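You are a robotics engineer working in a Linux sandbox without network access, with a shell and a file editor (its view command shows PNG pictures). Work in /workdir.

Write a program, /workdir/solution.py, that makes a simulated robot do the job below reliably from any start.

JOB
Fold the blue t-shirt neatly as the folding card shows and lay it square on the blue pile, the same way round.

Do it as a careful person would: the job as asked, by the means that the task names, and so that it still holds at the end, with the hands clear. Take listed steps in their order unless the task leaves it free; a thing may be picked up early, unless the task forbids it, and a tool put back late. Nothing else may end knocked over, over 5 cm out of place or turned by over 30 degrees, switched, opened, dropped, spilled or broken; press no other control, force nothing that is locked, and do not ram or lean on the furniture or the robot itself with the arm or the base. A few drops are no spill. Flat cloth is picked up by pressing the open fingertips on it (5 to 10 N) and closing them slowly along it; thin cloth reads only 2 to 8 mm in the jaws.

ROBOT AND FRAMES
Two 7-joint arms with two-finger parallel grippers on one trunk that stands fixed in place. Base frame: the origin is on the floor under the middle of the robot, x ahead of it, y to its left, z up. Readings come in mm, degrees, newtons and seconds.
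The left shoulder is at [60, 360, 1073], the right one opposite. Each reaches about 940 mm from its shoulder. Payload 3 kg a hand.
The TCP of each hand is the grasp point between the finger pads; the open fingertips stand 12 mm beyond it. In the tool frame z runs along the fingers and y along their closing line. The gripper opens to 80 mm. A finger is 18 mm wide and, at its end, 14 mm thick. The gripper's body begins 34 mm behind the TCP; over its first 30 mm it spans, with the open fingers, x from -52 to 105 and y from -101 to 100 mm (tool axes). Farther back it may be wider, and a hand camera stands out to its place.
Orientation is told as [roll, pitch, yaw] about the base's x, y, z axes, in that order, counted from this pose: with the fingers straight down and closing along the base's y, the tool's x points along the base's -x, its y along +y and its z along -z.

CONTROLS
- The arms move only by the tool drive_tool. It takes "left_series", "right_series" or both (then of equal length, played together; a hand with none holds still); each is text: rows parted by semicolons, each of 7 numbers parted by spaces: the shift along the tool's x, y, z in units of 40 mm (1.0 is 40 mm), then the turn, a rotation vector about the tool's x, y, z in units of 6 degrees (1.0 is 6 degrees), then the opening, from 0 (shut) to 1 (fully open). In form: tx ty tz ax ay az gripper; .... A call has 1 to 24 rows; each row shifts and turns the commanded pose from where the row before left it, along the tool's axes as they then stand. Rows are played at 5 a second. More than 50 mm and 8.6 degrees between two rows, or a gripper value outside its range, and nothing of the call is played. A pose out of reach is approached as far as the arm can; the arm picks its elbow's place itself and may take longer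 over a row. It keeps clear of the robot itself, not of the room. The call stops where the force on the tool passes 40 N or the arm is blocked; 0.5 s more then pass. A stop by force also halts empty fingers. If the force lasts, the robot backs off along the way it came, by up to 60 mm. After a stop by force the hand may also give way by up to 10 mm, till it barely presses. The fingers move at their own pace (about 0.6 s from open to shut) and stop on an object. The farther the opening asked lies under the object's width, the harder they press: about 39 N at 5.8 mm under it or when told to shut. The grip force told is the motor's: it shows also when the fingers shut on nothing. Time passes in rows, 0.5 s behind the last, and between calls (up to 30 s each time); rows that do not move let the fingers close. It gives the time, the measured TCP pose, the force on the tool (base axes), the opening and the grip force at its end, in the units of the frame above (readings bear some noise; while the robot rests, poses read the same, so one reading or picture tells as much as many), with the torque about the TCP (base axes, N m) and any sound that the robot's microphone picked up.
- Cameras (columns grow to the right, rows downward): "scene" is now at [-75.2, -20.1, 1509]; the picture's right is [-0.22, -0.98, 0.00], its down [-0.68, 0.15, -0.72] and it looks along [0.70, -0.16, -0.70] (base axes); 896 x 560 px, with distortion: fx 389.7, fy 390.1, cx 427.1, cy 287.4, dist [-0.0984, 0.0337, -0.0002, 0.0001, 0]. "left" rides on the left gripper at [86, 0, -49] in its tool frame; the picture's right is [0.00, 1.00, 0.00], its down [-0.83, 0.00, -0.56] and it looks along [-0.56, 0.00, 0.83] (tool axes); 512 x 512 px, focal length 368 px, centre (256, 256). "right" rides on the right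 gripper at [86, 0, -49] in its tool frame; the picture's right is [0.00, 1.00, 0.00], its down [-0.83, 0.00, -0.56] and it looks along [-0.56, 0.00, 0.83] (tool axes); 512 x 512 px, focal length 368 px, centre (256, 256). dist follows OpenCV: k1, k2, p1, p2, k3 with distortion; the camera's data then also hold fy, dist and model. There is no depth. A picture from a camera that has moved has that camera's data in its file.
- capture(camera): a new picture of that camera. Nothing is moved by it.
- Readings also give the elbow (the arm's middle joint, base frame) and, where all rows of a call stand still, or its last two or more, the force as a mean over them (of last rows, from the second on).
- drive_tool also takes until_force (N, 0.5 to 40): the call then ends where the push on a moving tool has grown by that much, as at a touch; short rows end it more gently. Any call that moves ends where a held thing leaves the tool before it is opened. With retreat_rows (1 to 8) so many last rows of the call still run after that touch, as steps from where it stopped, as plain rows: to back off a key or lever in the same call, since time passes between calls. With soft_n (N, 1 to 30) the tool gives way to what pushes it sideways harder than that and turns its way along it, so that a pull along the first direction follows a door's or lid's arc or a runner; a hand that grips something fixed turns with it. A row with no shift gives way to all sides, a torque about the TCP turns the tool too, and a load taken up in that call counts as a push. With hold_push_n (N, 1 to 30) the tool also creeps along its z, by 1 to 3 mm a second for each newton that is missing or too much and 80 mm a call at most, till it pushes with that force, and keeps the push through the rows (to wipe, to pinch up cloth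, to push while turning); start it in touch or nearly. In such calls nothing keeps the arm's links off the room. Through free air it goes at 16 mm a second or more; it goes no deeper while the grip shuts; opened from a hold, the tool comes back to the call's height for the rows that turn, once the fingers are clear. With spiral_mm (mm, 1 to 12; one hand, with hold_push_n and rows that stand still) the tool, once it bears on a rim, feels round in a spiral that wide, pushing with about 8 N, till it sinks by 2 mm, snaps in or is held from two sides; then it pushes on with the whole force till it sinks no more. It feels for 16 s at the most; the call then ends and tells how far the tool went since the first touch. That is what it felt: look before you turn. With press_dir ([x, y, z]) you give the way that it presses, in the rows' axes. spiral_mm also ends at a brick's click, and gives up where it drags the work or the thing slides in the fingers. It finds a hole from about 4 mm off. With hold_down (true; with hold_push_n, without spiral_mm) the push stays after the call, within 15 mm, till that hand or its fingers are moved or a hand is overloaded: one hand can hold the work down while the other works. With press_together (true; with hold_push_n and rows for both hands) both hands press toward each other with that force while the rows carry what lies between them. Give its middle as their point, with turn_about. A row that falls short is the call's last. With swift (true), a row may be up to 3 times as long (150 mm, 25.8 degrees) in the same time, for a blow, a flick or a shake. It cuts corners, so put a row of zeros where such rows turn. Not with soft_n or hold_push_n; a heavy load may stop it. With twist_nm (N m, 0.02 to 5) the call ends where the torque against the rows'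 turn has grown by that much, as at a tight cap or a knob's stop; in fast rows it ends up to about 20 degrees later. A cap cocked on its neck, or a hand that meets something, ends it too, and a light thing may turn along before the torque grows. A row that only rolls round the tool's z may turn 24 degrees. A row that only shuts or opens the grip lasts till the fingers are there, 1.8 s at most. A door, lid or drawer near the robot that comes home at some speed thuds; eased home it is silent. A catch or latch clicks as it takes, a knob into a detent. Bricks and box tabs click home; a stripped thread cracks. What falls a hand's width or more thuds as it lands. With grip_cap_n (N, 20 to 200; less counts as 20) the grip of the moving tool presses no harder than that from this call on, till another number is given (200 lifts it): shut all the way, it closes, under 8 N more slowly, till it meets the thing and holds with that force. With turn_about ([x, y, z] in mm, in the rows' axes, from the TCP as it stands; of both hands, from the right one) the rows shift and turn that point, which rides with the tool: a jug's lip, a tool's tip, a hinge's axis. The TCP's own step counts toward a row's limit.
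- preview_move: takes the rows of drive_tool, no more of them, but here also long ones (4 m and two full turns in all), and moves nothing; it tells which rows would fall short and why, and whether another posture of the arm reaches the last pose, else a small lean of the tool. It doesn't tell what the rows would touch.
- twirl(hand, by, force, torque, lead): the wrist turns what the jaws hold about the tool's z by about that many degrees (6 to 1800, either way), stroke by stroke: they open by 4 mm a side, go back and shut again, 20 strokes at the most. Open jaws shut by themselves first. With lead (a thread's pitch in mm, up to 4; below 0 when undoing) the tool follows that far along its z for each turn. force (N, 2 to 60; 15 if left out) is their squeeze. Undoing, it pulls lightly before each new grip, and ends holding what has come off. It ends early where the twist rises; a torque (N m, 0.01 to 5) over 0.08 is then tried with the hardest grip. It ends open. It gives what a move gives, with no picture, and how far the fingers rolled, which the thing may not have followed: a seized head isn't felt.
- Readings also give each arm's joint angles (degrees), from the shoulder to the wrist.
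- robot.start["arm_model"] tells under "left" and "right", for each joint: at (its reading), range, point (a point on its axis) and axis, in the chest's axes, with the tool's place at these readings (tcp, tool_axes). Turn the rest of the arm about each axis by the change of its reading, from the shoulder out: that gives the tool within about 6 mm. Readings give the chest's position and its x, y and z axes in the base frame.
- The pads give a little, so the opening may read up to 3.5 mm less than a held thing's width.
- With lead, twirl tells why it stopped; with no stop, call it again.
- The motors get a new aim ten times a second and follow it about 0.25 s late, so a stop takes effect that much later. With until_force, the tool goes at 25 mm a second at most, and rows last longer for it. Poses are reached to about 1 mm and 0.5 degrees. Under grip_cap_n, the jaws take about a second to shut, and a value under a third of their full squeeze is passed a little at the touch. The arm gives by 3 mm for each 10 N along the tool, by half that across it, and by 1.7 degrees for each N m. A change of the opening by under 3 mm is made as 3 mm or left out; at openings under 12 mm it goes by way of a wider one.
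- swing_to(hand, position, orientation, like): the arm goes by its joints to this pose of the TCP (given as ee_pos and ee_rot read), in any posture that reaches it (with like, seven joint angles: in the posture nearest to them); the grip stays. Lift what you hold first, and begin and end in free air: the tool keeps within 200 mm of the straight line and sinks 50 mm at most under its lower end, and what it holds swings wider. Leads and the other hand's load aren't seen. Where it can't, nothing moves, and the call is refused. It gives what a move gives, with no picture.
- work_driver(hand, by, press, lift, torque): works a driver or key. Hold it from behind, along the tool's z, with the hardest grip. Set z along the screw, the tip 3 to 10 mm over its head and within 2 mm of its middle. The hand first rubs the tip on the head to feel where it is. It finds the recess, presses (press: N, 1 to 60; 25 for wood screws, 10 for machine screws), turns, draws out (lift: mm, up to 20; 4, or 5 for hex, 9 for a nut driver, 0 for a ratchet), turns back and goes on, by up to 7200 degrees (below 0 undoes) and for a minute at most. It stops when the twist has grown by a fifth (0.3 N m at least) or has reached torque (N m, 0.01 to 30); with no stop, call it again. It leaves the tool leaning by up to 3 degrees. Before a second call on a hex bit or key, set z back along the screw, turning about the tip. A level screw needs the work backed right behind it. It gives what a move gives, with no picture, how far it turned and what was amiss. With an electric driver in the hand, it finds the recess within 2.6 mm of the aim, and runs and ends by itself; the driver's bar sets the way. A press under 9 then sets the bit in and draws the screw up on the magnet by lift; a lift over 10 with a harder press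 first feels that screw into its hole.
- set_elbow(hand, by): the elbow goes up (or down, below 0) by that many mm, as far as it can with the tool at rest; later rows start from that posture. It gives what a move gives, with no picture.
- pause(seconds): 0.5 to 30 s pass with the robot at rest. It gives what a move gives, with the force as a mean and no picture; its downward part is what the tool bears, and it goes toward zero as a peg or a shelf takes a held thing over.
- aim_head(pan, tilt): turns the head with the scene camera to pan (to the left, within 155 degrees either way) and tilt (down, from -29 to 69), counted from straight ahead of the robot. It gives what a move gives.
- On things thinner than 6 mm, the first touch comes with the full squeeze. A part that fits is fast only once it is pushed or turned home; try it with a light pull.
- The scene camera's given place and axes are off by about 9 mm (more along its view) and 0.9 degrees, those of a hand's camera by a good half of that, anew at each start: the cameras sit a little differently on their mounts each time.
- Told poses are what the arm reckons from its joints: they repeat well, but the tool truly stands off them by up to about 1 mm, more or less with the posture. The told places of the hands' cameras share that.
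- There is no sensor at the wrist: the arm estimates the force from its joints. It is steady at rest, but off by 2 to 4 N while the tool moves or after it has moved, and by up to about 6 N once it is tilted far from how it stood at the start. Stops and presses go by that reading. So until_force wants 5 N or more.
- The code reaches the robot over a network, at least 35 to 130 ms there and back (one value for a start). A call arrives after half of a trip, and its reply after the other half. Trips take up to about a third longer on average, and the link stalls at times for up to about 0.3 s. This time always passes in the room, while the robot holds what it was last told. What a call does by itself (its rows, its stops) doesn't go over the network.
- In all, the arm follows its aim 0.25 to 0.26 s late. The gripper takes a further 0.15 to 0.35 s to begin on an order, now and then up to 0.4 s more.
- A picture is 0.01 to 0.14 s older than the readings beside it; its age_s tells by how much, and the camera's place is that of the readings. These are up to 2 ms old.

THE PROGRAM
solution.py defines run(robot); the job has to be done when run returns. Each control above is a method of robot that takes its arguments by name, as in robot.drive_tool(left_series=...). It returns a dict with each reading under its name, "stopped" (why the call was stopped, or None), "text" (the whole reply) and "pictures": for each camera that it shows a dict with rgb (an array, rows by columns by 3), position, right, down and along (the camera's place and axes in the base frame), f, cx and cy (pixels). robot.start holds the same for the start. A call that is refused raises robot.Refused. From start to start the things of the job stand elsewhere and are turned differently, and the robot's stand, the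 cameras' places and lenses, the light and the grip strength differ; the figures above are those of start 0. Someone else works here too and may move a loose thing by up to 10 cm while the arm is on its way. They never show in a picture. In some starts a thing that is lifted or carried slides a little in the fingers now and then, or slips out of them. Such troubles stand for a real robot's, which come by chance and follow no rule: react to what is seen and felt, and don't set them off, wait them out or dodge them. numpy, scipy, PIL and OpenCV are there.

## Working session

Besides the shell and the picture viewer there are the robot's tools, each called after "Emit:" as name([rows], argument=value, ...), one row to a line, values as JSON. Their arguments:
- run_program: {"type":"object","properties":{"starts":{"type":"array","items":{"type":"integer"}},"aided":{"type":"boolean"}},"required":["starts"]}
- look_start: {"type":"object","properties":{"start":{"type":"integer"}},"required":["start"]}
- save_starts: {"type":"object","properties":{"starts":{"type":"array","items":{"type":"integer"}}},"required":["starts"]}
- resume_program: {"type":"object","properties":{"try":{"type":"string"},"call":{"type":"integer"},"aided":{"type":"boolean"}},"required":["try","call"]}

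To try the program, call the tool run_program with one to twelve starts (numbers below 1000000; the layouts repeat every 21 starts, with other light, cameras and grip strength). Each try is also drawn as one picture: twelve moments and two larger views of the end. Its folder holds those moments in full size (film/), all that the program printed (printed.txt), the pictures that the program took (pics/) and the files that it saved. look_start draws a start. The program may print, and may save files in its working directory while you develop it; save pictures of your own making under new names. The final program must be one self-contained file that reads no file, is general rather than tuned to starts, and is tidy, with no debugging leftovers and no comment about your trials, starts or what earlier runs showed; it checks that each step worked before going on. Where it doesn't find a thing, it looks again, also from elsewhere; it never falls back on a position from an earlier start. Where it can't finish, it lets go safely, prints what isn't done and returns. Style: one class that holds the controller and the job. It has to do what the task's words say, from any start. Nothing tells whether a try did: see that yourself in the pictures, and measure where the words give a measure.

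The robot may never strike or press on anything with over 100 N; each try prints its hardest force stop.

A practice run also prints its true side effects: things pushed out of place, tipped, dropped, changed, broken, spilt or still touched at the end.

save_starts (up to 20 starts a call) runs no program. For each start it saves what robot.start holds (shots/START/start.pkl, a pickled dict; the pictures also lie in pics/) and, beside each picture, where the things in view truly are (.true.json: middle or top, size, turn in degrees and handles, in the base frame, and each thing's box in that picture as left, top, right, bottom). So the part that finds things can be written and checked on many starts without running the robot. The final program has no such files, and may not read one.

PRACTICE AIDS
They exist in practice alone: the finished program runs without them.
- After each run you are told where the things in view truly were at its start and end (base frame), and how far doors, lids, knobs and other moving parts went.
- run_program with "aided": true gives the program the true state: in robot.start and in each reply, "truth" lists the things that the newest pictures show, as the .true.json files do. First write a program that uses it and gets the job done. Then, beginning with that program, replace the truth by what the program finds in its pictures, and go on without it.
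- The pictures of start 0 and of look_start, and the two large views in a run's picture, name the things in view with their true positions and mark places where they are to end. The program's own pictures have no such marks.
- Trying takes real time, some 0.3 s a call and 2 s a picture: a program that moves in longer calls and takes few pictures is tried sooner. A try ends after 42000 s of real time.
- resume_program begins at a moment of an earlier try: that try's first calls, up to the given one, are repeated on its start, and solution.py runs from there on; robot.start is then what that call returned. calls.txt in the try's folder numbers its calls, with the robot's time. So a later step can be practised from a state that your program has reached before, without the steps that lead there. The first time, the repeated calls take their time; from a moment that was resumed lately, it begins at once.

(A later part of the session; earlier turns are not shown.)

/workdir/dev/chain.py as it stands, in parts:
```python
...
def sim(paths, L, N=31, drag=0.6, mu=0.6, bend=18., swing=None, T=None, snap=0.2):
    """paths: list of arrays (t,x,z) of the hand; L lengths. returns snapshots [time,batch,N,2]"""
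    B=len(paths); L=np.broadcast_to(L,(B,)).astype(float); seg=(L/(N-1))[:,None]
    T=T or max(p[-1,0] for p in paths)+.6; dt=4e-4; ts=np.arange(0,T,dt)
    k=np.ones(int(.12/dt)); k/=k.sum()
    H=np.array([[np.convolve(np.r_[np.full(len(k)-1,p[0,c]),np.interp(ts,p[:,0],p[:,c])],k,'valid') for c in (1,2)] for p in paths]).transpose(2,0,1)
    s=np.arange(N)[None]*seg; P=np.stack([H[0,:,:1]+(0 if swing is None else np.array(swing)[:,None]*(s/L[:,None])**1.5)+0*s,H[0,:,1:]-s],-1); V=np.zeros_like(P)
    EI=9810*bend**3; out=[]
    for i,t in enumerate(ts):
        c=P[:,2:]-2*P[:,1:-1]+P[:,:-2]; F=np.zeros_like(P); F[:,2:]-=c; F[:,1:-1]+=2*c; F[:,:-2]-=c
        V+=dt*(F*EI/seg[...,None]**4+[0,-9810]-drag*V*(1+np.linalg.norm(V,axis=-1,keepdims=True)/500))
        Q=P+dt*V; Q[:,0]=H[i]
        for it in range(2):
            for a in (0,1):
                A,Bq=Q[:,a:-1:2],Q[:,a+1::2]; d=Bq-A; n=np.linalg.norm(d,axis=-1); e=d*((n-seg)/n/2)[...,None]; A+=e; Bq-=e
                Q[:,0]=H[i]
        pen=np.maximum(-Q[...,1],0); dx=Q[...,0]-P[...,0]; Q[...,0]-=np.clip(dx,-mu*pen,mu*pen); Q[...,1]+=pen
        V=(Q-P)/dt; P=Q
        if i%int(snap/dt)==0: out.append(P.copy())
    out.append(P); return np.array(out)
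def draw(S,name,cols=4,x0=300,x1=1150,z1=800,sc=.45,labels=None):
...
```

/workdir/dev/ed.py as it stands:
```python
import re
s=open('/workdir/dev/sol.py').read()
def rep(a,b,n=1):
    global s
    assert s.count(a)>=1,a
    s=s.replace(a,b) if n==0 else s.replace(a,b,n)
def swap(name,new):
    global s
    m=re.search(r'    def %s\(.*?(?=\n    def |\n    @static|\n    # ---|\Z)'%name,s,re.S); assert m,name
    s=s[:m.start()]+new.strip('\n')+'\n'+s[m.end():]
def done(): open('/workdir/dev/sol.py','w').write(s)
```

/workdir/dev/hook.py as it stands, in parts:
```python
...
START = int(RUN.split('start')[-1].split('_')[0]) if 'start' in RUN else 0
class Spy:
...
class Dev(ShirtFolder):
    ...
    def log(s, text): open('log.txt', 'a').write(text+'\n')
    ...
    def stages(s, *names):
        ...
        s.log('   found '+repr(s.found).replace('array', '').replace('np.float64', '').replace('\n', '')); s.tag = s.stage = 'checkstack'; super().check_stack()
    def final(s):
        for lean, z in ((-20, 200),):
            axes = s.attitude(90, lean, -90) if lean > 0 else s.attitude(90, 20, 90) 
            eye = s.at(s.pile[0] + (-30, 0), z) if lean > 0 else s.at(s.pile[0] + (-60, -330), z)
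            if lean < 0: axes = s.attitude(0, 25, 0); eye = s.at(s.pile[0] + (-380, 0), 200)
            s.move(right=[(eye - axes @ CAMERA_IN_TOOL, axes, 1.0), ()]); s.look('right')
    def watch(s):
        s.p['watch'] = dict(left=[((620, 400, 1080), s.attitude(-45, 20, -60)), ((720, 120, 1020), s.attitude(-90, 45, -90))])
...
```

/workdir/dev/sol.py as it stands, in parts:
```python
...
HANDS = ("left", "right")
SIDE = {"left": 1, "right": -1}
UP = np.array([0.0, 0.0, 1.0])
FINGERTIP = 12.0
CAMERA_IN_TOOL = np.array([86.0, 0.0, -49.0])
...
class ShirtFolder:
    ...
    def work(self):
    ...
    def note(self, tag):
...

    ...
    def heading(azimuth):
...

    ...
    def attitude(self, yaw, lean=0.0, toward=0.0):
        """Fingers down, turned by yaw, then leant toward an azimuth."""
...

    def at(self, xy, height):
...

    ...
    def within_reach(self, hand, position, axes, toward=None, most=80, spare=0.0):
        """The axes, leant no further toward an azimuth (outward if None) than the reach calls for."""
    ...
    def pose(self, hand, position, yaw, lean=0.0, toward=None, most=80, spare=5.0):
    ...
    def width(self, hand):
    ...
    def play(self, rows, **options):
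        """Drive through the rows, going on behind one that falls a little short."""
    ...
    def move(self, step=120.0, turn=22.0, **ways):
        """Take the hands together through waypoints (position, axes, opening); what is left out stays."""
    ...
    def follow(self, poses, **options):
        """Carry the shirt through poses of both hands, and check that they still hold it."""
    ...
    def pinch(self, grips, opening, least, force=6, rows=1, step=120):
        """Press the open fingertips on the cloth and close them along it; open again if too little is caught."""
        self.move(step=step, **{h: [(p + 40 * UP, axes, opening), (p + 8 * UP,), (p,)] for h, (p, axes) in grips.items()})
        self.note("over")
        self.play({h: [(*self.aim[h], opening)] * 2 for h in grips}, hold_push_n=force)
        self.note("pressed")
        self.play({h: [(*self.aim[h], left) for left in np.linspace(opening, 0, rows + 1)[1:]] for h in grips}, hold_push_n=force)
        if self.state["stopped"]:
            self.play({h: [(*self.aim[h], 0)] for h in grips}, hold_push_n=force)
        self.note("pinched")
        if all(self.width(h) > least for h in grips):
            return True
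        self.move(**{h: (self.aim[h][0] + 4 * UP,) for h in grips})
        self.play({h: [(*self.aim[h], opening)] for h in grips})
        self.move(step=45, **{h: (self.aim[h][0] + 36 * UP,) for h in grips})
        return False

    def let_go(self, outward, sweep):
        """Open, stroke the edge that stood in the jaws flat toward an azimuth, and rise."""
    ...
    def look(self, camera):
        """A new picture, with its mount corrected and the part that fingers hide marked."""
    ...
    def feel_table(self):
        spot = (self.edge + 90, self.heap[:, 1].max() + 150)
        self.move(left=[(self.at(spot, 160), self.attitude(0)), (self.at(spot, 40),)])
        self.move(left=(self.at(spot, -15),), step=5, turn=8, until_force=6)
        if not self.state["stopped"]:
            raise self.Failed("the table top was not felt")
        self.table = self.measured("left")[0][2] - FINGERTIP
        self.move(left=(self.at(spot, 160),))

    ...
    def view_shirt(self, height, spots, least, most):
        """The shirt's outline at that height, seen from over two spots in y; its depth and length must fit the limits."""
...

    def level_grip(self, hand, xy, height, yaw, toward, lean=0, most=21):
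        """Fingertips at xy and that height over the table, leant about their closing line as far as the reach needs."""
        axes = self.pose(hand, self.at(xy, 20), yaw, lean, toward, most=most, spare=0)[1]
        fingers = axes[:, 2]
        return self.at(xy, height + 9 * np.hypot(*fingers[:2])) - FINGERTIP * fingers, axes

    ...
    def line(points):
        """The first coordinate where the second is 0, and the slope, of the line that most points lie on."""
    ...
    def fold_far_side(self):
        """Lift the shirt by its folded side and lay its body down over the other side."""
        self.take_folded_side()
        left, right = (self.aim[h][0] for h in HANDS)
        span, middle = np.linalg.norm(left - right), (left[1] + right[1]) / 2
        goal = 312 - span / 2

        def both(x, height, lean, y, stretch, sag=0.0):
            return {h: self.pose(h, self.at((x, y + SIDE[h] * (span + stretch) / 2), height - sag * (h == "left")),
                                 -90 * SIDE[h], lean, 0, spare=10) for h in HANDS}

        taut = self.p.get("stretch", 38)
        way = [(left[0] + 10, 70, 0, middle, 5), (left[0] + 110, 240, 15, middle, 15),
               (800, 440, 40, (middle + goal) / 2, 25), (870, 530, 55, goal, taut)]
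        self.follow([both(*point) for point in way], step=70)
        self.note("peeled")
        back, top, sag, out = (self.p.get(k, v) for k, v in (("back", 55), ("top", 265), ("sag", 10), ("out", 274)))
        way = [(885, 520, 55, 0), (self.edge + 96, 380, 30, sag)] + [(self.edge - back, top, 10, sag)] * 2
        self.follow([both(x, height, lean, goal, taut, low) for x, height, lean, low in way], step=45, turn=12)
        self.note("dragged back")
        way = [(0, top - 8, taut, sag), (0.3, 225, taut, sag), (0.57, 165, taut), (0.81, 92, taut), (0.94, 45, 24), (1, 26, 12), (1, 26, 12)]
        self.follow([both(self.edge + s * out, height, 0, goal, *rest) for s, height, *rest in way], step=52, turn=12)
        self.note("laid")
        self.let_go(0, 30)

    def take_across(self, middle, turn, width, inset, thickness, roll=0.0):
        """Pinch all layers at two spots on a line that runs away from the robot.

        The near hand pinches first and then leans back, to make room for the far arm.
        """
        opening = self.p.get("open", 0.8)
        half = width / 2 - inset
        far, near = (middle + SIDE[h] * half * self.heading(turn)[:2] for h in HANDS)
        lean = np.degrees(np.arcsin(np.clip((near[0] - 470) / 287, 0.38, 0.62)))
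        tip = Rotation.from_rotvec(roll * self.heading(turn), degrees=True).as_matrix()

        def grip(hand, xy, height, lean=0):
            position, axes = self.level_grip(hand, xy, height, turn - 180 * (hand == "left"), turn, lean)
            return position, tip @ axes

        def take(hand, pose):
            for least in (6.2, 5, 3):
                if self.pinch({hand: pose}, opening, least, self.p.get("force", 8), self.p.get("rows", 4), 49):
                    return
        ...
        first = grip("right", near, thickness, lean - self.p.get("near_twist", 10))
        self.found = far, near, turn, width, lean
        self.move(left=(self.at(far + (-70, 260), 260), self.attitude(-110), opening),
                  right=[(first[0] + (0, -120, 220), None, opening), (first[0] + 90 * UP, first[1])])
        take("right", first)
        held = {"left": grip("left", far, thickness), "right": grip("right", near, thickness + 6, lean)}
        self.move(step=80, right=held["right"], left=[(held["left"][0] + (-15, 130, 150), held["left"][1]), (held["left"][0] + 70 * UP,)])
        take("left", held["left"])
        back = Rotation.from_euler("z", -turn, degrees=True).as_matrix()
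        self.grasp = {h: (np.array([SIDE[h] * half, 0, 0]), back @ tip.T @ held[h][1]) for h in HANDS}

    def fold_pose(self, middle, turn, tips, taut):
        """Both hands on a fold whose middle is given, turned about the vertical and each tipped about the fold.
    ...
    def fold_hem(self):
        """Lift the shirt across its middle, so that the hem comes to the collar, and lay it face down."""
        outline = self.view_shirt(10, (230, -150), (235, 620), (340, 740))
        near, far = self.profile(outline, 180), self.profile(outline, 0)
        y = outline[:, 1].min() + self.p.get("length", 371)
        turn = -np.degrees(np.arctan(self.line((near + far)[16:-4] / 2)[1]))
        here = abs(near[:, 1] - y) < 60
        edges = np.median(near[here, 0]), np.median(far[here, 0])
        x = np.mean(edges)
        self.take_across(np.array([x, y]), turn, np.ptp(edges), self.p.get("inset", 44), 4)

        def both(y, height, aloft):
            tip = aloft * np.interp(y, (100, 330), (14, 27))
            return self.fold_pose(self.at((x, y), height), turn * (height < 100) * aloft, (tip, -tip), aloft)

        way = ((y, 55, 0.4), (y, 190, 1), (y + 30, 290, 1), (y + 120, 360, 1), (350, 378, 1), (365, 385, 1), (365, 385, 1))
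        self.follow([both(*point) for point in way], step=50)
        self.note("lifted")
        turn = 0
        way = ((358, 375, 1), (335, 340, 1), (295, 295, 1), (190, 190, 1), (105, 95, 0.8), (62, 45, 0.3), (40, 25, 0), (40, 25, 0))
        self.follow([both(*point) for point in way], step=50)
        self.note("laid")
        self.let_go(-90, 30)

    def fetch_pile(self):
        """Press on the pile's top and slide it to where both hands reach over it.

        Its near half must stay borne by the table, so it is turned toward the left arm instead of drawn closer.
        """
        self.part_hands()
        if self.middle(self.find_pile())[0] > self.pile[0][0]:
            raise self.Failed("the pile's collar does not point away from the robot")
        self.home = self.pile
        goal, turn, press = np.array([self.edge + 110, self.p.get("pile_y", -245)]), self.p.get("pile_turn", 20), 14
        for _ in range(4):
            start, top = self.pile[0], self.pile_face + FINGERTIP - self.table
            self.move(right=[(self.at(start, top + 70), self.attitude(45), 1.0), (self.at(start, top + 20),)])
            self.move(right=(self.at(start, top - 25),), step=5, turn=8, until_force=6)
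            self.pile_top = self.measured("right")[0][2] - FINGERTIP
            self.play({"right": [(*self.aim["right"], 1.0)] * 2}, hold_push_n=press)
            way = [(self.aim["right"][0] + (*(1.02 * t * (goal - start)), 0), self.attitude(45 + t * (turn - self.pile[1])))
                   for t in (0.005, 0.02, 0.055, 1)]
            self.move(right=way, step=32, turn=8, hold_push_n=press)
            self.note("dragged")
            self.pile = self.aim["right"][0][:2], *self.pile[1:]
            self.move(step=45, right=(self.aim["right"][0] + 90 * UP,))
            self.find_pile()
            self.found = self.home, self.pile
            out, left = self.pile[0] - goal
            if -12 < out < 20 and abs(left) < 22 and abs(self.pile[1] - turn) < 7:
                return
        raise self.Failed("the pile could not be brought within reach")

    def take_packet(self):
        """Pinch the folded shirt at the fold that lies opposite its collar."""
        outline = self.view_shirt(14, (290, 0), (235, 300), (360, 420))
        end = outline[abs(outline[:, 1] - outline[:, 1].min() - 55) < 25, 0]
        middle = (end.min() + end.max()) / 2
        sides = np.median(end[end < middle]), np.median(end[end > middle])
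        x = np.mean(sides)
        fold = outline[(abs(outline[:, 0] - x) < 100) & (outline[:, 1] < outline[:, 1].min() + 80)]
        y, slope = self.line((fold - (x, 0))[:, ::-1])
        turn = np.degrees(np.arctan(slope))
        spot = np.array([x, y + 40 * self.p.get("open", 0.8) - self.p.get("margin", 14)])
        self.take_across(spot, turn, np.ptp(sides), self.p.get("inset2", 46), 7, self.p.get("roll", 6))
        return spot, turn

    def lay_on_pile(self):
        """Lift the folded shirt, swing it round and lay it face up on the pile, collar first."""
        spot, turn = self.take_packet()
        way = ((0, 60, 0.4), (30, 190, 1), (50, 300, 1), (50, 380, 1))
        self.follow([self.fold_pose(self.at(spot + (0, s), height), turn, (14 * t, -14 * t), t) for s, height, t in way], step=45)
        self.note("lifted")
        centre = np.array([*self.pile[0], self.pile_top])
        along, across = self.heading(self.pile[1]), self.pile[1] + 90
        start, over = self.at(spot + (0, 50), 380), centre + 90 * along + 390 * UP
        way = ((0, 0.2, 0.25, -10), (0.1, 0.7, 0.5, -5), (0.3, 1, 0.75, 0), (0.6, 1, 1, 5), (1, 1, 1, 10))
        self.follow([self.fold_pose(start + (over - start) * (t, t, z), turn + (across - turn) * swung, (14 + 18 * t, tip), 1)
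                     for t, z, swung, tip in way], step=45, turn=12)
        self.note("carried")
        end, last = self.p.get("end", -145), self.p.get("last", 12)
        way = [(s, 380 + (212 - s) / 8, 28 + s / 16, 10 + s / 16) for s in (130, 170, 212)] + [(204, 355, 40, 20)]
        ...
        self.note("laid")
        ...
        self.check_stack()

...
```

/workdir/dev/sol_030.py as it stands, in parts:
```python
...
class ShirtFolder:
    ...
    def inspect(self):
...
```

```bash
cd /workdir; cat > /tmp/e.py <<'E'
exec(open('/workdir/dev/ed.py').read())
rep('''        if self.state["stopped"]:
            self.play({h: [(*self.aim[h], 0)] for h in grips}, hold_push_n=force)
        self.note("pinched")
        if all(self.width(h) > least for h in grips):''','''        if self.state["stopped"] or any(self.width(h) > 14 for h in grips):
            self.play({h: [(*self.aim[h], 0)] for h in grips}, hold_push_n=force)
        self.note("pinched")
        if all(least < self.width(h) < 14 for h in grips):''')
rep('''self.move(left=(self.at(spot, -15),), step=5, turn=8, until_force=6)''','''self.move(left=(self.at(spot, -15),), step=3, turn=8, until_force=6)''')
rep('''self.move(right=(self.at(start, top - 25),), step=5, turn=8, until_force=6)''','''self.move(right=(self.at(start, top - 25),), step=3, turn=8, until_force=6)''')
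swap('level_grip','''
    def level_grip(self, hand, xy, height, yaw, toward, lean=0, roll=0):
        """Fingertips at xy and that height over the table, leant toward an azimuth as far as the reach needs."""
        axes = Rotation.from_rotvec(roll * self.heading(toward), degrees=True).as_matrix() @ self.attitude(yaw, lean, toward)
        axes = self.within_reach(hand, self.at(xy, 20), axes, toward, most=int(21 - lean))
        fingers = axes[:, 2]
        return self.at(xy, height + 9 * abs(fingers @ self.heading(toward))) - FINGERTIP * fingers, axes
''')
rep('''            position, axes = self.level_grip(hand, xy, height, turn - 180 * (hand == "left"), turn, lean)
            return position, tip @ axes
''','''            return self.level_grip(hand, xy, height, turn - 180 * (hand == "left"), turn, lean, roll)
''')
rep('''        tip = Rotation.from_rotvec(roll * self.heading(turn), degrees=True).as_matrix()
''','')
rep('''        back = Rotation.from_euler("z", -turn, degrees=True).as_matrix()
        self.grasp = {h: (np.array([SIDE[h] * half, 0, 0]), back @ tip.T @ held[h][1]) for h in HANDS}''','''        back = Rotation.from_euler("zx", (-turn, -roll), degrees=True).as_matrix()
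        self.grasp = {h: (np.array([SIDE[h] * half, 0, 0]), back @ held[h][1]) for h in HANDS}''')
# strip
rep('''        def both(x, height, lean, y, stretch, sag=0.0):
            return {h: self.pose(h, self.at((x, y + SIDE[h] * (span + stretch) / 2), height - sag * (h == "left")),
                                 -90 * SIDE[h], lean, 0, spare=10) for h in HANDS}
''','''        def both(x, height, lean, y, stretch, sag=0.0, lag=0.0):
            return {h: self.pose(h, self.at((x, y + SIDE[h] * (span + stretch) / 2), height) - np.array([lag, 0, sag]) * (h == "left"),
                                 -90 * SIDE[h], lean, 0, spare=10) for h in HANDS}
''')
rep('''        way = [(0, top - 8, taut, sag), (0.3, 225, taut, sag), (0.57, 165, taut), (0.81, 92, taut), (0.94, 45, 24), (1, 26, 12), (1, 26, 12)]
        self.follow([both(self.edge + s * out, height, 0, goal, *rest) for s, height, *rest in way], step=52, turn=12)''','''        way = [(0, top - 8, taut, sag), (0.3, 225, taut, sag), (0.57, 165, taut, 0), (0.81, 92, taut, 0), (0.94, 45, 24, 0)] + [(1, 26, 12, 0)] * 2
        self.follow([both(self.edge + s * out, height, 0, goal, *rest, s * self.p.get("lag", 6)) for s, height, *rest in way], step=52, turn=12)''')
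rep('("out", 274)','("out", 267)')
# first lay
rep('''turn = -np.degrees(np.arctan(self.line((near + far)[16:-4] / 2)[1]))''','''turn = -np.degrees(np.arctan(self.line((near + far)[16:84] / 2)[1]))''')
i=s.index('        def both(y, height, aloft):'); j=s.index('        self.note("laid")\n        self.let_go(-90, 30)')
s=s[:i]+'''        def both(x, y, height, turn, aloft):
            tip = aloft * np.interp(y, (100, 330), (14, 27))
            return self.fold_pose(self.at((x, y), height), turn, (tip, -tip), aloft)

        near = min(x, self.edge + 124)
        way = ((x, y, 55, turn, 0.4), (x, y, 190, turn, 1), (x, y + 30, 290, 0, 1), (near, 140, 385, 0, 1))
        self.follow([both(*point) for point in way], step=50)
        self.note("lifted")
        skew, pace, far = (self.p.get(k, v) for k, v in (("skew", 10), ("pace", 50), ("far", 380)))
        way = [(s, 385 + (s - 140) / 14, skew * (s - 140) / (far - 140), 1) for s in far - pace * np.arange(4)[::-1] if s > 185]
        way = [((140 + way[0][0]) / 2 - 5, 388, 0, 1)] + way
        way += [(far + 2, 384, skew, 1), (far - 12, 350, skew, 1), (far - 44, 312, skew, 1)]
        way += [(far - 44 + (120 - far + 44) * t, 312 - 207 * t, skew * (1 - t), 1 - 0.1 * t) for t in np.linspace(0, 1, 7)[1:]]
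        way += [(85, 68, 0, 0.55), (58, 40, 0, 0.25), (40, 25, 0, 0), (40, 25, 0, 0)]
        self.follow([both(near, *point) for point in way], step=140)
'''+s[j:]
rep('self.p.get("margin", 14)','self.p.get("margin", 18)'); rep('self.p.get("end", -145)','self.p.get("end", -148)'); rep('self.p.get("inset", 44)','self.p.get("inset", 42)')
done()
E
python /tmp/e.py
python - <<'E'
s=open('/workdir/dev/hook.py').read()
s=s.replace("    def final(s):\n","""    def view_shirt(s, height, spots, least, most):
        o = super().view_shirt(height, spots, least, most)
        if s.p.get('stereo') and height > 6:
            keep = dict(s.aim); axes = s.attitude(0, -8)
            for dy in (0, 60):
                ys = (spots[0] - 70, spots[1] - 30) if height == 10 else (140, -250)
                s.move(**{h: [(s.at((s.edge + 60, y + dy), 420) - axes @ CAMERA_IN_TOOL, axes, 1.0), ()] for h, y in zip(HANDS, ys)})
                for h in HANDS[:2 if height == 10 else 1]: s.tag = 'stereo%d' % height; s.look(h)
            s.move(**{h: keep[h] for h in HANDS})
        return o
    def final(s):
""")
a=s.index("        for lean, z in ((-20, 200),):"); b=s.index("    def watch(s):")
s=s[:a]+"""        axes = s.attitude(90, 20, 90); eye = s.at(s.pile[0] + (-20, 330), 190); axes = s.attitude(-90, 32, -90)
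        s.move(right=[((560, -450, 1100), s.attitude(0)), (eye - axes @ CAMERA_IN_TOOL + 80*UP, axes, 1.0), (eye - axes @ CAMERA_IN_TOOL,), ()]); s.look('right')
"""+s[b:]
open('/workdir/dev/hook.py','w').write(s)
E
cat dev/fake.py; cat > dev/r16.py <<'E'
def run(robot):
    s = Dev(Spy(robot)); k=START%12; s.p['joints']=1; s.shots=(); s.p['stereo']=1
    s.p.update(pace=[42,52,60][k%3],skew=[6,13][k//3%2],out=[268,261][k//6],lag=[6,10][k//6])
    s.log(str(s.p))
    s.work(); s.stages('final')
    s.log('edge %s table %s'%(s.edge,s.table))
E
cat dev/sol.py dev/hook.py dev/r16.py > solution.py
```

```text
"""a robot that only follows its rows, to catch slips of the pen"""
import sys; sys.path.insert(0,'/workdir'); sys.path.insert(0,'/workdir/dev')
import numpy as np, pickle, os
from scipy.spatial.transform import Rotation as R
import solution as S
class Fake:
    class Refused(Exception): pass
    def __init__(s): s.start=pickle.load(open('/workdir/shots/0/start.pkl','rb')); s.st={k:v for k,v in s.start.items()}; s.rows=0; s.t=0
    def drive_tool(s,**k):
        D=np.diag([-1.,1,-1]); s.st['stopped']='touch' if 'until_force' in k else None
        assert not (k.get('swift') and 'hold_push_n' in k)
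        for h in S.HANDS:
            if h+'_series' not in k: continue
            p=np.array(s.st[h+'_ee_pos'],float); A=R.from_euler('xyz',s.st[h+'_ee_rot'],degrees=True).as_matrix()@D
            rows=[np.array(r.split(),float) for r in k[h+'_series'].split(';')]; assert len(rows)<=24
            for r in rows:
                m=3 if k.get('swift') else 1
                assert np.linalg.norm(r[:3])*40<=50*m and np.linalg.norm(r[3:6])*6<=8.6*m,(r,k)
                p=p+A@r[:3]*40; A=A@R.from_rotvec(r[3:6]*6,degrees=True).as_matrix()
                o=S.ShirtFolder.overreach(h,p,A)
                if o>9: print('   overreach',h,p.round(),round(o))
            if 'until_force' in k: p[2]+=27 if h=='left' else 25
            s.st[h+'_ee_pos']=p; s.st[h+'_ee_rot']=R.from_matrix(A@D).as_euler('xyz',degrees=True); s.st[h+'_grip_width']=max(80*r[6],6)
        s.st['time']+=len(rows)*.2+.5
        return dict(s.st)
    def swing_to(s,**k): return dict(s.st)
def poly(P):
    P=np.array(P,float); return np.concatenate([np.linspace(a,b,int(np.linalg.norm(b-a))) for a,b in zip(P,np.roll(P,-1,0))])
if __name__=='__main__':
  os.makedirs('/tmp/f',exist_ok=True); os.chdir('/tmp/f')
  for edge in (560,510):
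    s=S.ShirtFolder(Fake()); s.edge=edge; s.pile=(np.array([770.,-680]),5.,353,282); s.pile_face=775
    s.note=lambda t:print(t,'%.1f'%s.state['time'],*[np.round(s.measured(h)[0]).astype(int) for h in S.HANDS]) if t not in('over','pressed') else 0
    s.find_side=lambda:(np.array([853.,81]),np.array([645.,-200]),10.)
    n=edge+27; V=[poly([(590,305),(950,305),(975,-120),(955,-275),(800,-355),(590,-330)]),poly([(n,342),(n+276,342),(n+276,-345),(n,-345)]),poly([(n,345),(n+276,345),(n+276,0),(n,0)])]
    s.view_shirt=lambda *a:V.pop(0); s.find_tip=lambda h,xy,*a:xy; s.find_pile=lambda:(setattr(s,'pile',(s.pile[0],20. if s.pile[0][1]>-400 else 3.,353,282)),setattr(s,'pile_face',s.pile_face+11*hasattr(s,'pile_top')),poly([(-130,-100),(100,-100),(100,100),(-130,100)])+s.pile[0])[2]; s.park()
    for n_ in 'take_side spread fold_near_side fold_far_side fold_hem fetch_pile lay_on_pile return_pile'.split(): getattr(s,n_)(); print('==',n_)
```

```bash
cd /workdir; cat > dev/c9.py <<'E'
import sys; sys.path.insert(0,'dev')
from chain import *
def path(z0,pace,rest,far=380):
    lift=[(30,z) for z in np.linspace(z0-30,z0,2)]; lift=[(60,290),(100,(290+z0)/2),(140,z0)]
    way=[(s,385+(s-140)/14) for s in far-pace*np.arange(4)[::-1] if s>185]
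    way=[((140+way[0][0])/2-5,(z0+390)/2)]+way+[(far+2,384),(far-12,350),(far-44,312)]+[(far-44+(164-far)*t,312-207*t) for t in np.linspace(0,1,7)[1:]]+[(85,68),(58,40),(40,25),(40,25)]
    t=np.r_[0,.3+.3*np.arange(3),.9+rest+.2*np.arange(1,len(way)+1)]
    return np.c_[t,np.array([(30,290)]+lift+[lift[-1]]*0+way)+(400,0)][[0,1,2,3,3]+list(range(4,len(t)))]+np.c_[np.r_[0,0,0,0,rest,np.zeros(len(t)-4)],np.zeros((len(t)+1,2))]
K=[(z0,pace,rest) for z0 in (345,385) for pace in (42,52,60) for rest in (.55,.8)]
P=[path(*k) for k in K]
import chain
for bend in (22,32):
    S=sim(P+P,[365]*len(P)+[300]*len(P),bend=bend,N=21,swing=[-250]*len(P)+[0]*len(P))
    print(bend,[ (k,int(S[-1,i,-1,0]-400),int(S[-1,i+len(P),-1,0]-400), int(S[:,i,-1,0].max()-400)) for i,k in enumerate(K)])
draw(S[4:,:12],'pics/a.jpg',x0=250,x1=900,z1=450,sc=.7,labels=[str(k) for k in K])
E
time python dev/c9.py; python dev/fake.py | head -70
```

```text
22 [((345, 42, 0.55), 398, 331, 409), ((345, 42, 0.8), 373, 333, 414), ((345, 52, 0.55), 398, 322, 447), ((345, 52, 0.8), 400, 319, 422), ((345, 60, 0.55), 398, 312, 475), ((345, 60, 0.8), 400, 306, 442), ((385, 42, 0.55), 377, 331, 395), ((385, 42, 0.8), 398, 333, 427), ((385, 52, 0.55), 398, 322, 421), ((385, 52, 0.8), 399, 321, 447), ((385, 60, 0.55), 400, 313, 443), ((385, 60, 0.8), 398, 308, 468)]
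32 [((345, 42, 0.55), 399, 334, 419), ((345, 42, 0.8), 370, 332, 418), ((345, 52, 0.55), 399, 323, 454), ((345, 52, 0.8), 399, 316, 426), ((345, 60, 0.55), 398, 308, 480), ((345, 60, 0.8), 400, 298, 437), ((385, 42, 0.55), 326, 333, 403), ((385, 42, 0.8), 398, 334, 430), ((385, 52, 0.55), 399, 329, 421), ((385, 52, 0.8), 399, 314, 464), ((385, 60, 0.55), 398, 313, 451), ((385, 60, 0.8), 399, 298, 489)]
pinched 6.3 [846  61 762] [ 657 -215  756]
== take_side
hanging 9.6 [ 640  182 1490] [ 640 -363 1490]
spread 12.9 [499 283 776] [ 387 -251  776]
== spread
opened 16.1 [671 283 768] [ 811 -251  768]
== fold_near_side
pinched 20.5 [604 279 760] [ 604 -311  760]
peeled 23.0 [ 870  331 1270] [ 870 -297 1270]
dragged back 26.3 [505 331 995] [ 505 -297 1005]
laid 29.2 [821 318 766] [ 827 -284  766]
opened 29.9 [821 318 766] [ 827 -284  766]
== fold_far_side
pinched 37.0 [ 751  286 1000] [624  26 759]
pinched 42.4 [ 751  286 1000] [624  26 759]
pinched 47.4 [818  26 758] [622  26 765]
pinched 52.8 [818  26 758] [622  26 765]
lifted 55.3 [ 779  143 1136] [ 581  137 1135]
laid 59.4 [777  40 777] [581  40 775]
opened 60.1 [777  40 777] [581  40 775]
== fold_hem
dragged 74.0 [ 500  450 1100] [ 668 -236  787]
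== fetch_pile
pinched 80.3 [ 747  274 1000] [628  13 762]
pinched 85.7 [ 747  274 1000] [628  13 762]
pinched 90.7 [813  13 761] [626  13 768]
pinched 96.1 [813  13 761] [626  13 768]
lifted 98.6 [ 814   67 1131] [ 626   62 1130]
carried 102.1 [ 714 -121 1174] [ 784 -299 1175]
laid 105.4 [ 497 -205  810] [ 561 -380  809]
opened 106.1 [ 497 -205  810] [ 561 -380  809]
== lay_on_pile
beside 112.6 [ 500  450 1100] [612 -81 755]
pushed 116.9 [ 500  450 1100] [ 762 -527  755]
== return_pile
pinched 6.3 [846  61 762] [ 657 -215  756]
== take_side
hanging 9.6 [ 640  182 1490] [ 640 -363 1490]
spread 12.9 [499 283 776] [ 387 -251  776]
== spread
opened 16.1 [671 283 768] [ 811 -251  768]
== fold_near_side
pinched 20.5 [604 279 760] [ 604 -311  760]
peeled 23.0 [ 870  331 1270] [ 870 -297 1270]
dragged back 26.5 [455 331 995] [ 455 -297 1005]
laid 29.4 [771 318 766] [ 777 -284  766]
opened 30.1 [771 318 766] [ 777 -284  766]
== fold_far_side
pinched 37.2 [ 701  286 1000] [576  26 758]
pinched 42.6 [ 701  286 1000] [576  26 758]
pinched 47.6 [771  26 756] [574  26 765]
pinched 53.0 [771  26 756] [574  26 765]
lifted 55.7 [ 732  143 1136] [ 533  137 1136]
laid 59.8 [730  40 777] [533  40 776]
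opened 60.5 [730  40 777] [533  40 776]
== fold_hem
dragged 74.4 [ 500  450 1100] [ 617 -236  787]
== fetch_pile
pinched 80.5 [ 697  274 1000] [580  13 761]
pinched 85.9 [ 697  274 1000] [580  13 761]
pinched 90.9 [766  13 759] [578  13 768]
pinched 96.3 [766  13 759] [578  13 768]
lifted 98.8 [ 767   68 1131] [ 578   61 1131]
carried 102.3 [ 664 -120 1175] [ 733 -297 1176]
laid 105.6 [ 444 -202  811] [ 509 -379  810]
opened 106.3 [ 444 -202  811] [ 509 -379  810]
== lay_on_pile
beside 112.8 [ 500  450 1100] [561 -81 755]
pushed 117.1 [ 500  450 1100] [ 762 -527  755]
== return_pile
real	0m4.394s
user	0m4.424s
sys	0m0.048s
```

```bash
cd /workdir; cat > dev/c9.py <<'E'
import sys; sys.path.insert(0,'dev')
from chain import *
def path(rows):
    rows=np.array([(30,25),(30,250),(30,250)]+rows,float); t=np.r_[0,1.2,1.9,1.9+.2*np.arange(1,len(rows)-2)]
    return np.c_[t,rows+(600,0)]
tail=[(292,243),(250,203),(208,165),(165,128),(122,95),(85,65),(58,40),(40,25),(40,25)]
V={'slow':[(60,295),(100,335),(145,370),(192,390),(239,395),(286,398),(333,398),(380,396),(381,370),(366,328),(332,284)],
'mid':[(60,295),(105,330),(160,360),(215,385),(270,395),(325,398),(380,396),(381,370),(366,328),(332,284)],
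'mid2':[(60,300),(105,345),(160,380),(215,395),(270,398),(325,398),(380,396),(381,370),(366,328),(332,284)],
'late':[(60,280),(105,305),(160,330),(215,355),(270,380),(325,395),(380,396),(381,370),(366,328),(332,284)],
'fast':[(65,300),(120,340),(185,375),(250,395),(315,398),(380,396),(381,370),(366,328),(332,284)],
'slowlate':[(60,275),(100,300),(145,325),(192,350),(239,372),(286,390),(333,398),(380,396),(381,370),(366,328),(332,284)],
}
P=[path(v+tail) for v in V.values()]
import chain,inspect
src=inspect.getsource(chain.sim).replace("; V=np.zeros_like(P)","; P[...,0]=H[0,:,:1]+np.array(swing)[:,None]*s; P[...,1]=np.maximum(H[0,:,1:]-s*.5,0); V=np.zeros_like(P)"); exec(src)
for bend,L,drag in ((22,360,.6),(32,360,.6),(27,375,.6),(27,360,1.5)):
    S=sim(P+P,[L]*len(P)+[300]*len(P),bend=bend,N=21,swing=[-1]*len(P)+[1]*len(P),drag=drag)
    print(bend,L,[ (k,int(S[-1,i,-1,0]-600),int(S[-1,i+len(P),-1,0]-600), int(S[:,i,-1,0].max()-600)) for i,k in enumerate(V)])
draw(S[9:],'pics/a.jpg',cols=6,x0=450,x1=1100,z1=450,sc=.5,labels=list(V)*2)
E
time python dev/c9.py
```

```text
22 360 [('slow', 394, 333, 466), ('mid', 393, 333, 474), ('mid2', 393, 333, 482), ('late', 395, 333, 442), ('fast', 323, 333, 419), ('slowlate', 394, 333, 436)]
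32 360 [('slow', 393, 334, 466), ('mid', 393, 334, 469), ('mid2', 393, 334, 477), ('late', 393, 334, 430), ('fast', 394, 334, 453), ('slowlate', 394, 333, 443)]
27 375 [('slow', 371, 333, 448), ('mid', 333, 333, 403), ('mid2', 334, 333, 417), ('late', 371, 333, 448), ('fast', 296, 333, 376), ('slowlate', 334, 333, 424)]
27 360 [('slow', 395, 334, 432), ('mid', 357, 334, 428), ('mid2', 358, 334, 431), ('late', 323, 334, 421), ('fast', 357, 335, 429), ('slowlate', 323, 335, 420)]
real	0m6.824s
user	0m6.881s
sys	0m0.040s
```

```bash
cd /workdir; cat > dev/c9.py <<'E'
import sys; sys.path.insert(0,'dev')
from chain import *
def path(rows,rest,lift=[(60,290),(85,325),(112,360),(140,395)]):
    t=np.r_[0,1.2,1.2+.2*np.arange(1,len(lift)+1)]; t=np.r_[t,t[-1]+rest+.2*np.arange(len(rows)+1)]
    return np.c_[t,np.array([(30,25),(30,250)]+lift+lift[-1:]+rows,float)+(600,0)]
tail=[(381,370),(366,328),(332,284),(292,243),(250,203),(208,165),(165,128),(122,95),(85,65),(58,40),(40,25),(40,25)]
V={'48':[(188,398),(236,400),(284,400),(332,400),(380,398)],
'52':[(172,398),(224,400),(276,400),(328,400),(380,398)],
'ramp':[(165,398),(205,400),(255,400),(315,400),(380,398)],
'44':[(160,398),(204,400),(248,400),(292,400),(336,400),(380,398)],
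'60':[(200,398),(260,400),(320,400),(380,398)],
}
K=[(k,r) for k in V for r in (.55,.7,1.1)]
P=[path(V[k]+tail,r) for k,r in K]
import chain,inspect
src=inspect.getsource(chain.sim).replace("; V=np.zeros_like(P)","; P[...,0]=H[0,:,:1]+np.array(swing)[:,None]*s; P[...,1]=np.maximum(H[0,:,1:]-s*.5,0); V=np.zeros_like(P)"); exec(src)
print(' '*12,*['%13s'%(k+' '+str(r)) for k,r in K])
for bend,L,drag in ((22,360,.6),(32,360,.6),(27,372,.6),(27,360,1.5),(27,352,2.5)):
    S=sim(P+P,[L]*len(P)+[300]*len(P),bend=bend,N=21,swing=[-1]*len(P)+[1]*len(P),drag=drag)
    print('%12s'%str((bend,L,drag)).replace(' ',''),*[ '%4d,%4d,%3d'%(int(S[-1,i,-1,0]-600)-L-34,int(S[-1,i+len(P),-1,0]-600)-334, int(S[:,i,-1,0].max()-600)) for i,k in enumerate(K)])
E
time python dev/c9.py
```

```text
                   48 0.55        48 0.7        48 1.1       52 0.55        52 0.7        52 1.1     ramp 0.55      ramp 0.7      ramp 1.1       44 0.55        44 0.7        44 1.1       60 0.55        60 0.7        60 1.1
(22,360,0.6) -107,  -1,387  -73,  -1,398  -36,  -1,416  -72,  -1,408  -37,  -1,418    1,  -1,443    1,  -1,436   -1,  -1,463    0,   0,449  -71,  -1,415   -1,  -1,429  -36,  -1,407    0,   0,431   -1,   1,438    0,  -2,475
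(32,360,0.6)  -72,   1,381    0,   1,425  -71,  -1,414    0,   1,425  -71,   0,420   -1,   1,426   -1,   0,430    0,   0,463    0,   0,451   -1,   1,424    1,  -1,432    0,   0,402    0,  -1,432   -1,   0,434    0,   1,477
(27,372,0.6) -112,   0,382 -112,   1,382  -74,  -1,426 -112,   0,394  -75,   0,401    1,   0,461  -75,  -1,410  -75,  -1,416    1,   1,466 -112,   0,383  -75,  -1,404 -110,   0,398   -1,  -1,453    0,   0,437    0,   1,475
(27,360,1.5)  -71,   1,409  -71,   0,411  -71,   1,416  -71,   1,419  -71,   1,421    0,   0,442    0,   0,442    1,   0,435    1,   1,440  -71,   0,411  -71,   1,415  -71,   1,413    0,  -1,432    1,   0,438   -1,   0,438
(27,352,2.5)   -1,   0,411   -1,   0,411   -1,   0,413    0,   0,418    0,   0,419    0,   0,420    1,   0,425    1,   0,425    1,   0,425    0,   0,409   -1,   0,409   -1,   0,409    0,   0,417    0,   0,420    0,   0,419
real	0m13.839s
user	0m13.914s
sys	0m0.024s
```

```bash
cd /workdir; cat > /tmp/e.py <<'E'
exec(open('/workdir/dev/ed.py').read())
i=s.index('        near = min(x, self.edge + 124)'); j=s.index('        self.note("laid")\n        self.let_go(-90, 30)')
s=s[:i]+'''        near = max(self.edge + 124, 660)
        skew, pace, far = (self.p.get(k, v) for k, v in (("skew", 10), ("pace", 60), ("far", 380)))
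        way = ((x, y, 55, turn, 0.4), (x, y, 190, turn, 1), (x, y + 30, 290, 0, 1), (near, far - 4 * pace, 395, 0, 1))
        self.follow([both(*point) for point in way], step=50)
        self.note("lifted")
        way = [(far - k * pace, 398, skew * (1 - k / 4), 1) for k in (3, 2, 1, 0)] + [(far + 1, 368, skew, 1), (far - 14, 326, skew, 1)]
        way += [(332 - 210 * t, 284 - 189 * t, skew * (1 - t), 1 - 0.1 * t) for t in np.linspace(0, 1, 6)]
        way += [(85, 65, 0, 0.55), (58, 40, 0, 0.25), (40, 25, 0, 0), (40, 25, 0, 0)]
        self.follow([both(near, *point) for point in way], step=140)
'''+s[j:]
done()
E
python /tmp/e.py; sed -i 's/pace=\[42,52,60\]/pace=[54,62,70]/' dev/r16.py; cat dev/sol.py dev/hook.py dev/r16.py > solution.py; python dev/fake.py | grep -v pinched | sed -n 8,24p; cp dev/sol.py dev/sol_032.py
```

```text
dragged back 26.3 [505 331 995] [ 505 -297 1005]
laid 29.2 [821 318 766] [ 827 -284  766]
opened 29.9 [821 318 766] [ 827 -284  766]
== fold_far_side
lifted 55.3 [ 779  143 1146] [ 581  137 1145]
laid 59.0 [777  40 777] [581  40 775]
opened 59.7 [777  40 777] [581  40 775]
== fold_hem
dragged 73.6 [ 500  450 1100] [ 668 -236  787]
== fetch_pile
lifted 98.2 [ 814   67 1131] [ 626   62 1130]
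carried 101.7 [ 714 -121 1174] [ 784 -299 1175]
laid 105.0 [ 497 -205  810] [ 561 -380  809]
opened 105.7 [ 497 -205  810] [ 561 -380  809]
== lay_on_pile
beside 112.2 [ 500  450 1100] [612 -81 755]
pushed 116.5 [ 500  450 1100] [ 762 -527  755]
```

Emit:
run_program(starts=[36,37,38,39,40,41,42,43,44,45,46,47], aided=true)

```text
start 36: the program ran to its end; ended at 193 s after 132 calls; force stops 0; side effects: none; picture: runs/032_start36/film.png
truly, at the start (base frame, mm): blue t-shirt middle [710.0, -250.0, 755.0], its own corners (two of the hem, then the upper outer ends) [[774.0, 23.0, 755.0], [746.0, 11.0, 742.0], [816.0, -139.0, 771.0], [578.0, -287.0, 751.0]], the middle of its top edge [738.0, -401.0, 747.0], 32% lying open
truly, at the end (base frame, mm): blue t-shirt middle [693.0, -713.0, 793.0], its own corners (two of the hem, then the upper outer ends) [[820.0, -617.0, 787.0], [845.0, -789.0, 785.0], [799.0, -697.0, 786.0], [779.0, -678.0, 799.0]], the middle of its top edge [868.0, -702.0, 782.0], 30% lying open; folded blue t-shirt middle [711.0, -704.0, 769.0], turned -89.0 degrees; folded blue t-shirt middle [716.0, -706.0, 749.0], turned -90.0 degrees

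start 37: the program ran to its end; ended at 53 s after 40 calls; force stops 0; side effects: none; picture: runs/032_start37/film.png
truly, at the start (base frame, mm): blue t-shirt middle [762.0, -154.0, 755.0], its own corners (two of the hem, then the upper outer ends) [[792.0, 125.0, 755.0], [765.0, 109.0, 742.0], [854.0, -31.0, 771.0], [636.0, -207.0, 751.0]], the middle of its top edge [809.0, -300.0, 747.0], 32% lying open
truly, at the end (base frame, mm): blue t-shirt middle [801.0, -34.0, 747.0], its own corners (two of the hem, then the upper outer ends) [[777.0, 285.0, 765.0], [917.0, 244.0, 741.0], [760.0, -150.0, 741.0], [531.0, -173.0, 716.0]], the middle of its top edge [850.0, -324.0, 742.0], 62% lying open; folded blue t-shirt middle [764.0, -671.0, 769.0], turned -87.0 degrees; folded blue t-shirt middle [769.0, -676.0, 749.0], turned -89.0 degrees
Not done: spread it face down, fold one side in, fold the other side in, bring the hem to the collar, bring the pile within reach, lay the shirt square on the pile (a move was cut short (stopped in row 12 (right hand): the held thing left the tool; the commanded pose is now the measured one)).

start 38: the program ran to its end; ended at 218 s after 152 calls; force stops 0; side effects: none; picture: runs/032_start38/film.png
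truly, at the start (base frame, mm): blue t-shirt middle [734.0, -141.0, 755.0], its own corners (two of the hem, then the upper outer ends) [[799.0, 133.0, 755.0], [771.0, 120.0, 742.0], [841.0, -30.0, 771.0], [602.0, -177.0, 751.0]], the middle of its top edge [761.0, -291.0, 747.0], 32% lying open
truly, at the end (base frame, mm): blue t-shirt middle [779.0, -678.0, 792.0], its own corners (two of the hem, then the upper outer ends) [[926.0, -610.0, 784.0], [901.0, -773.0, 785.0], [877.0, -707.0, 784.0], [879.0, -696.0, 798.0]], the middle of its top edge [963.0, -687.0, 781.0], 30% lying open; folded blue t-shirt middle [801.0, -680.0, 769.0], turned -99.0 degrees; folded blue t-shirt middle [805.0, -688.0, 749.0], turned -100.0 degrees

start 39: the program ran to its end; ended at 195 s after 136 calls; force stops 0; side effects: none; picture: runs/032_start39/film.png
truly, at the start (base frame, mm): blue t-shirt middle [682.0, -246.0, 755.0], its own corners (two of the hem, then the upper outer ends) [[780.0, 17.0, 755.0], [750.0, 8.0, 742.0], [801.0, -149.0, 771.0], [546.0, -266.0, 751.0]], the middle of its top edge [690.0, -399.0, 747.0], 32% lying open
truly, at the end (base frame, mm): blue t-shirt middle [729.0, -720.0, 792.0], its own corners (two of the hem, then the upper outer ends) [[844.0, -668.0, 790.0], [882.0, -817.0, 784.0], [823.0, -753.0, 790.0], [812.0, -710.0, 800.0]], the middle of its top edge [909.0, -724.0, 781.0], 29% lying open; folded blue t-shirt middle [756.0, -724.0, 769.0], turned -94.0 degrees; folded blue t-shirt middle [762.0, -734.0, 749.0], turned -96.0 degrees

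start 40: the program ran to its end; ended at 184 s after 132 calls; force stops 0; side effects: none; picture: runs/032_start40/film.png
truly, at the start (base frame, mm): blue t-shirt middle [765.0, -148.0, 755.0], its own corners (two of the hem, then the upper outer ends) [[811.0, 129.0, 755.0], [783.0, 114.0, 742.0], [863.0, -30.0, 771.0], [636.0, -194.0, 751.0]], the middle of its top edge [802.0, -296.0, 747.0], 31% lying open
truly, at the end (base frame, mm): blue t-shirt middle [750.0, -706.0, 792.0], its own corners (two of the hem, then the upper outer ends) [[870.0, -618.0, 791.0], [907.0, -777.0, 784.0], [848.0, -753.0, 792.0], [836.0, -662.0, 802.0]], the middle of its top edge [934.0, -694.0, 782.0], 30% lying open; folded blue t-shirt middle [771.0, -700.0, 769.0], turned -86.0 degrees; folded blue t-shirt middle [776.0, -700.0, 749.0], turned -87.0 degrees; folding card middle [1079.0, -675.0, 879.0], turned -89.0 degrees

start 41: the program ran to its end; ended at 192 s after 136 calls; force stops 0; side effects: none; picture: runs/032_start41/film.png
truly, at the start (base frame, mm): blue t-shirt middle [678.0, -240.0, 755.0], its own corners (two of the hem, then the upper outer ends) [[778.0, 22.0, 755.0], [748.0, 14.0, 742.0], [798.0, -144.0, 771.0], [543.0, -259.0, 751.0]], the middle of its top edge [686.0, -393.0, 747.0], 32% lying open
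truly, at the end (base frame, mm): blue t-shirt middle [695.0, -703.0, 791.0], its own corners (two of the hem, then the upper outer ends) [[831.0, -624.0, 791.0], [846.0, -799.0, 784.0], [813.0, -728.0, 785.0], [765.0, -707.0, 801.0]], the middle of its top edge [875.0, -681.0, 781.0], 30% lying open; folded blue t-shirt middle [714.0, -701.0, 769.0], turned -88.0 degrees; folded blue t-shirt middle [719.0, -703.0, 749.0], turned -89.0 degrees; folding card middle [1019.0, -729.0, 879.0], turned -91.0 degrees

start 42: the program ran to its end; ended at 192 s after 131 calls; force stops 0; side effects: none; picture: runs/032_start42/film.png
truly, at the start (base frame, mm): blue t-shirt middle [755.0, -170.0, 755.0], its own corners (two of the hem, then the upper outer ends) [[814.0, 105.0, 755.0], [786.0, 92.0, 742.0], [859.0, -56.0, 771.0], [624.0, -209.0, 751.0]], the middle of its top edge [786.0, -319.0, 747.0], 32% lying open
truly, at the end (base frame, mm): blue t-shirt middle [756.0, -700.0, 791.0], its own corners (two of the hem, then the upper outer ends) [[868.0, -567.0, 794.0], [909.0, -783.0, 782.0], [874.0, -676.0, 784.0], [843.0, -680.0, 801.0]], the middle of its top edge [944.0, -685.0, 781.0], 31% lying open; folded blue t-shirt middle [770.0, -698.0, 769.0], turned -86.0 degrees; folded blue t-shirt middle [775.0, -698.0, 749.0], turned -88.0 degrees

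start 43: the program ran to its end; ended at 196 s after 137 calls; force stops 0; side effects: none; picture: runs/032_start43/film.png
truly, at the start (base frame, mm): blue t-shirt middle [750.0, -189.0, 755.0], its own corners (two of the hem, then the upper outer ends) [[829.0, 80.0, 755.0], [800.0, 69.0, 742.0], [863.0, -84.0, 771.0], [617.0, -219.0, 751.0]], the middle of its top edge [770.0, -341.0, 747.0], 32% lying open; folded blue t-shirt middle [772.0, -670.0, 769.0], turned -91.0 degrees; folded blue t-shirt middle [778.0, -679.0, 749.0], turned -93.0 degrees
truly, at the end (base frame, mm): blue t-shirt middle [747.0, -675.0, 791.0], its own corners (two of the hem, then the upper outer ends) [[854.0, -591.0, 791.0], [889.0, -771.0, 787.0], [856.0, -729.0, 784.0], [839.0, -659.0, 796.0]], the middle of its top edge [929.0, -659.0, 781.0], 30% lying open; folded blue t-shirt middle [768.0, -673.0, 769.0], turned -90.0 degrees; folded blue t-shirt middle [774.0, -678.0, 749.0], turned -91.0 degrees

start 44: the program ran to its end; ended at 209 s after 143 calls; force stops 0; side effects: none; picture: runs/032_start44/film.png
truly, at the start (base frame, mm): blue t-shirt middle [661.0, -208.0, 755.0], its own corners (two of the hem, then the upper outer ends) [[732.0, 64.0, 755.0], [703.0, 53.0, 742.0], [770.0, -99.0, 771.0], [528.0, -241.0, 751.0]], the middle of its top edge [685.0, -358.0, 747.0], 32% lying open
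truly, at the end (base frame, mm): blue t-shirt middle [690.0, -712.0, 795.0], its own corners (two of the hem, then the upper outer ends) [[790.0, -604.0, 787.0], [821.0, -769.0, 786.0], [779.0, -740.0, 791.0], [790.0, -680.0, 801.0]], the middle of its top edge [869.0, -714.0, 782.0], 29% lying open; folded blue t-shirt middle [716.0, -713.0, 769.0], turned -89.0 degrees; folded blue t-shirt middle [721.0, -716.0, 749.0], turned -90.0 degrees; folding card middle [1025.0, -736.0, 879.0], turned -88.0 degrees

start 45: the program ran to its end; ended at 182 s after 131 calls; force stops 0; side effects: none; picture: runs/032_start45/film.png
truly, at the start (base frame, mm): blue t-shirt middle [777.0, -188.0, 755.0], its own corners (two of the hem, then the upper outer ends) [[853.0, 82.0, 755.0], [824.0, 71.0, 742.0], [888.0, -82.0, 771.0], [644.0, -219.0, 751.0]], the middle of its top edge [799.0, -340.0, 747.0], 32% lying open
truly, at the end (base frame, mm): blue t-shirt middle [755.0, -674.0, 793.0], its own corners (two of the hem, then the upper outer ends) [[864.0, -568.0, 781.0], [889.0, -729.0, 786.0], [828.0, -647.0, 784.0], [866.0, -680.0, 791.0]], the middle of its top edge [953.0, -667.0, 781.0], 30% lying open; folded blue t-shirt middle [782.0, -671.0, 769.0], turned -89.0 degrees; folded blue t-shirt middle [787.0, -674.0, 749.0], turned -90.0 degrees

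start 46: the program ran to its end; ended at 199 s after 131 calls; force stops 0; side effects: none; picture: runs/032_start46/film.png
truly, at the start (base frame, mm): blue t-shirt middle [745.0, -170.0, 755.0], its own corners (two of the hem, then the upper outer ends) [[781.0, 108.0, 755.0], [754.0, 93.0, 742.0], [840.0, -49.0, 771.0], [618.0, -220.0, 751.0]], the middle of its top edge [788.0, -317.0, 747.0], 32% lying open
truly, at the end (base frame, mm): blue t-shirt middle [747.0, -697.0, 790.0], its own corners (two of the hem, then the upper outer ends) [[868.0, -593.0, 785.0], [906.0, -775.0, 786.0], [862.0, -740.0, 787.0], [821.0, -700.0, 792.0]], the middle of its top edge [932.0, -674.0, 781.0], 30% lying open; folded blue t-shirt middle [766.0, -694.0, 769.0], turned -86.0 degrees; folded blue t-shirt middle [771.0, -693.0, 749.0], turned -87.0 degrees

start 47: the program ran to its end; ended at 211 s after 140 calls; force stops 0; side effects: none; picture: runs/032_start47/film.png
truly, at the start (base frame, mm): blue t-shirt middle [717.0, -244.0, 755.0], its own corners (two of the hem, then the upper outer ends) [[774.0, 31.0, 755.0], [746.0, 18.0, 742.0], [821.0, -130.0, 771.0], [587.0, -285.0, 751.0]], the middle of its top edge [749.0, -394.0, 747.0], 32% lying open
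truly, at the end (base frame, mm): blue t-shirt middle [689.0, -705.0, 790.0], its own corners (two of the hem, then the upper outer ends) [[803.0, -626.0, 788.0], [835.0, -765.0, 790.0], [794.0, -741.0, 794.0], [792.0, -691.0, 791.0]], the middle of its top edge [873.0, -703.0, 781.0], 30% lying open; folded blue t-shirt middle [714.0, -704.0, 769.0], turned -88.0 degrees; folded blue t-shirt middle [719.0, -706.0, 749.0], turned -89.0 degrees
```

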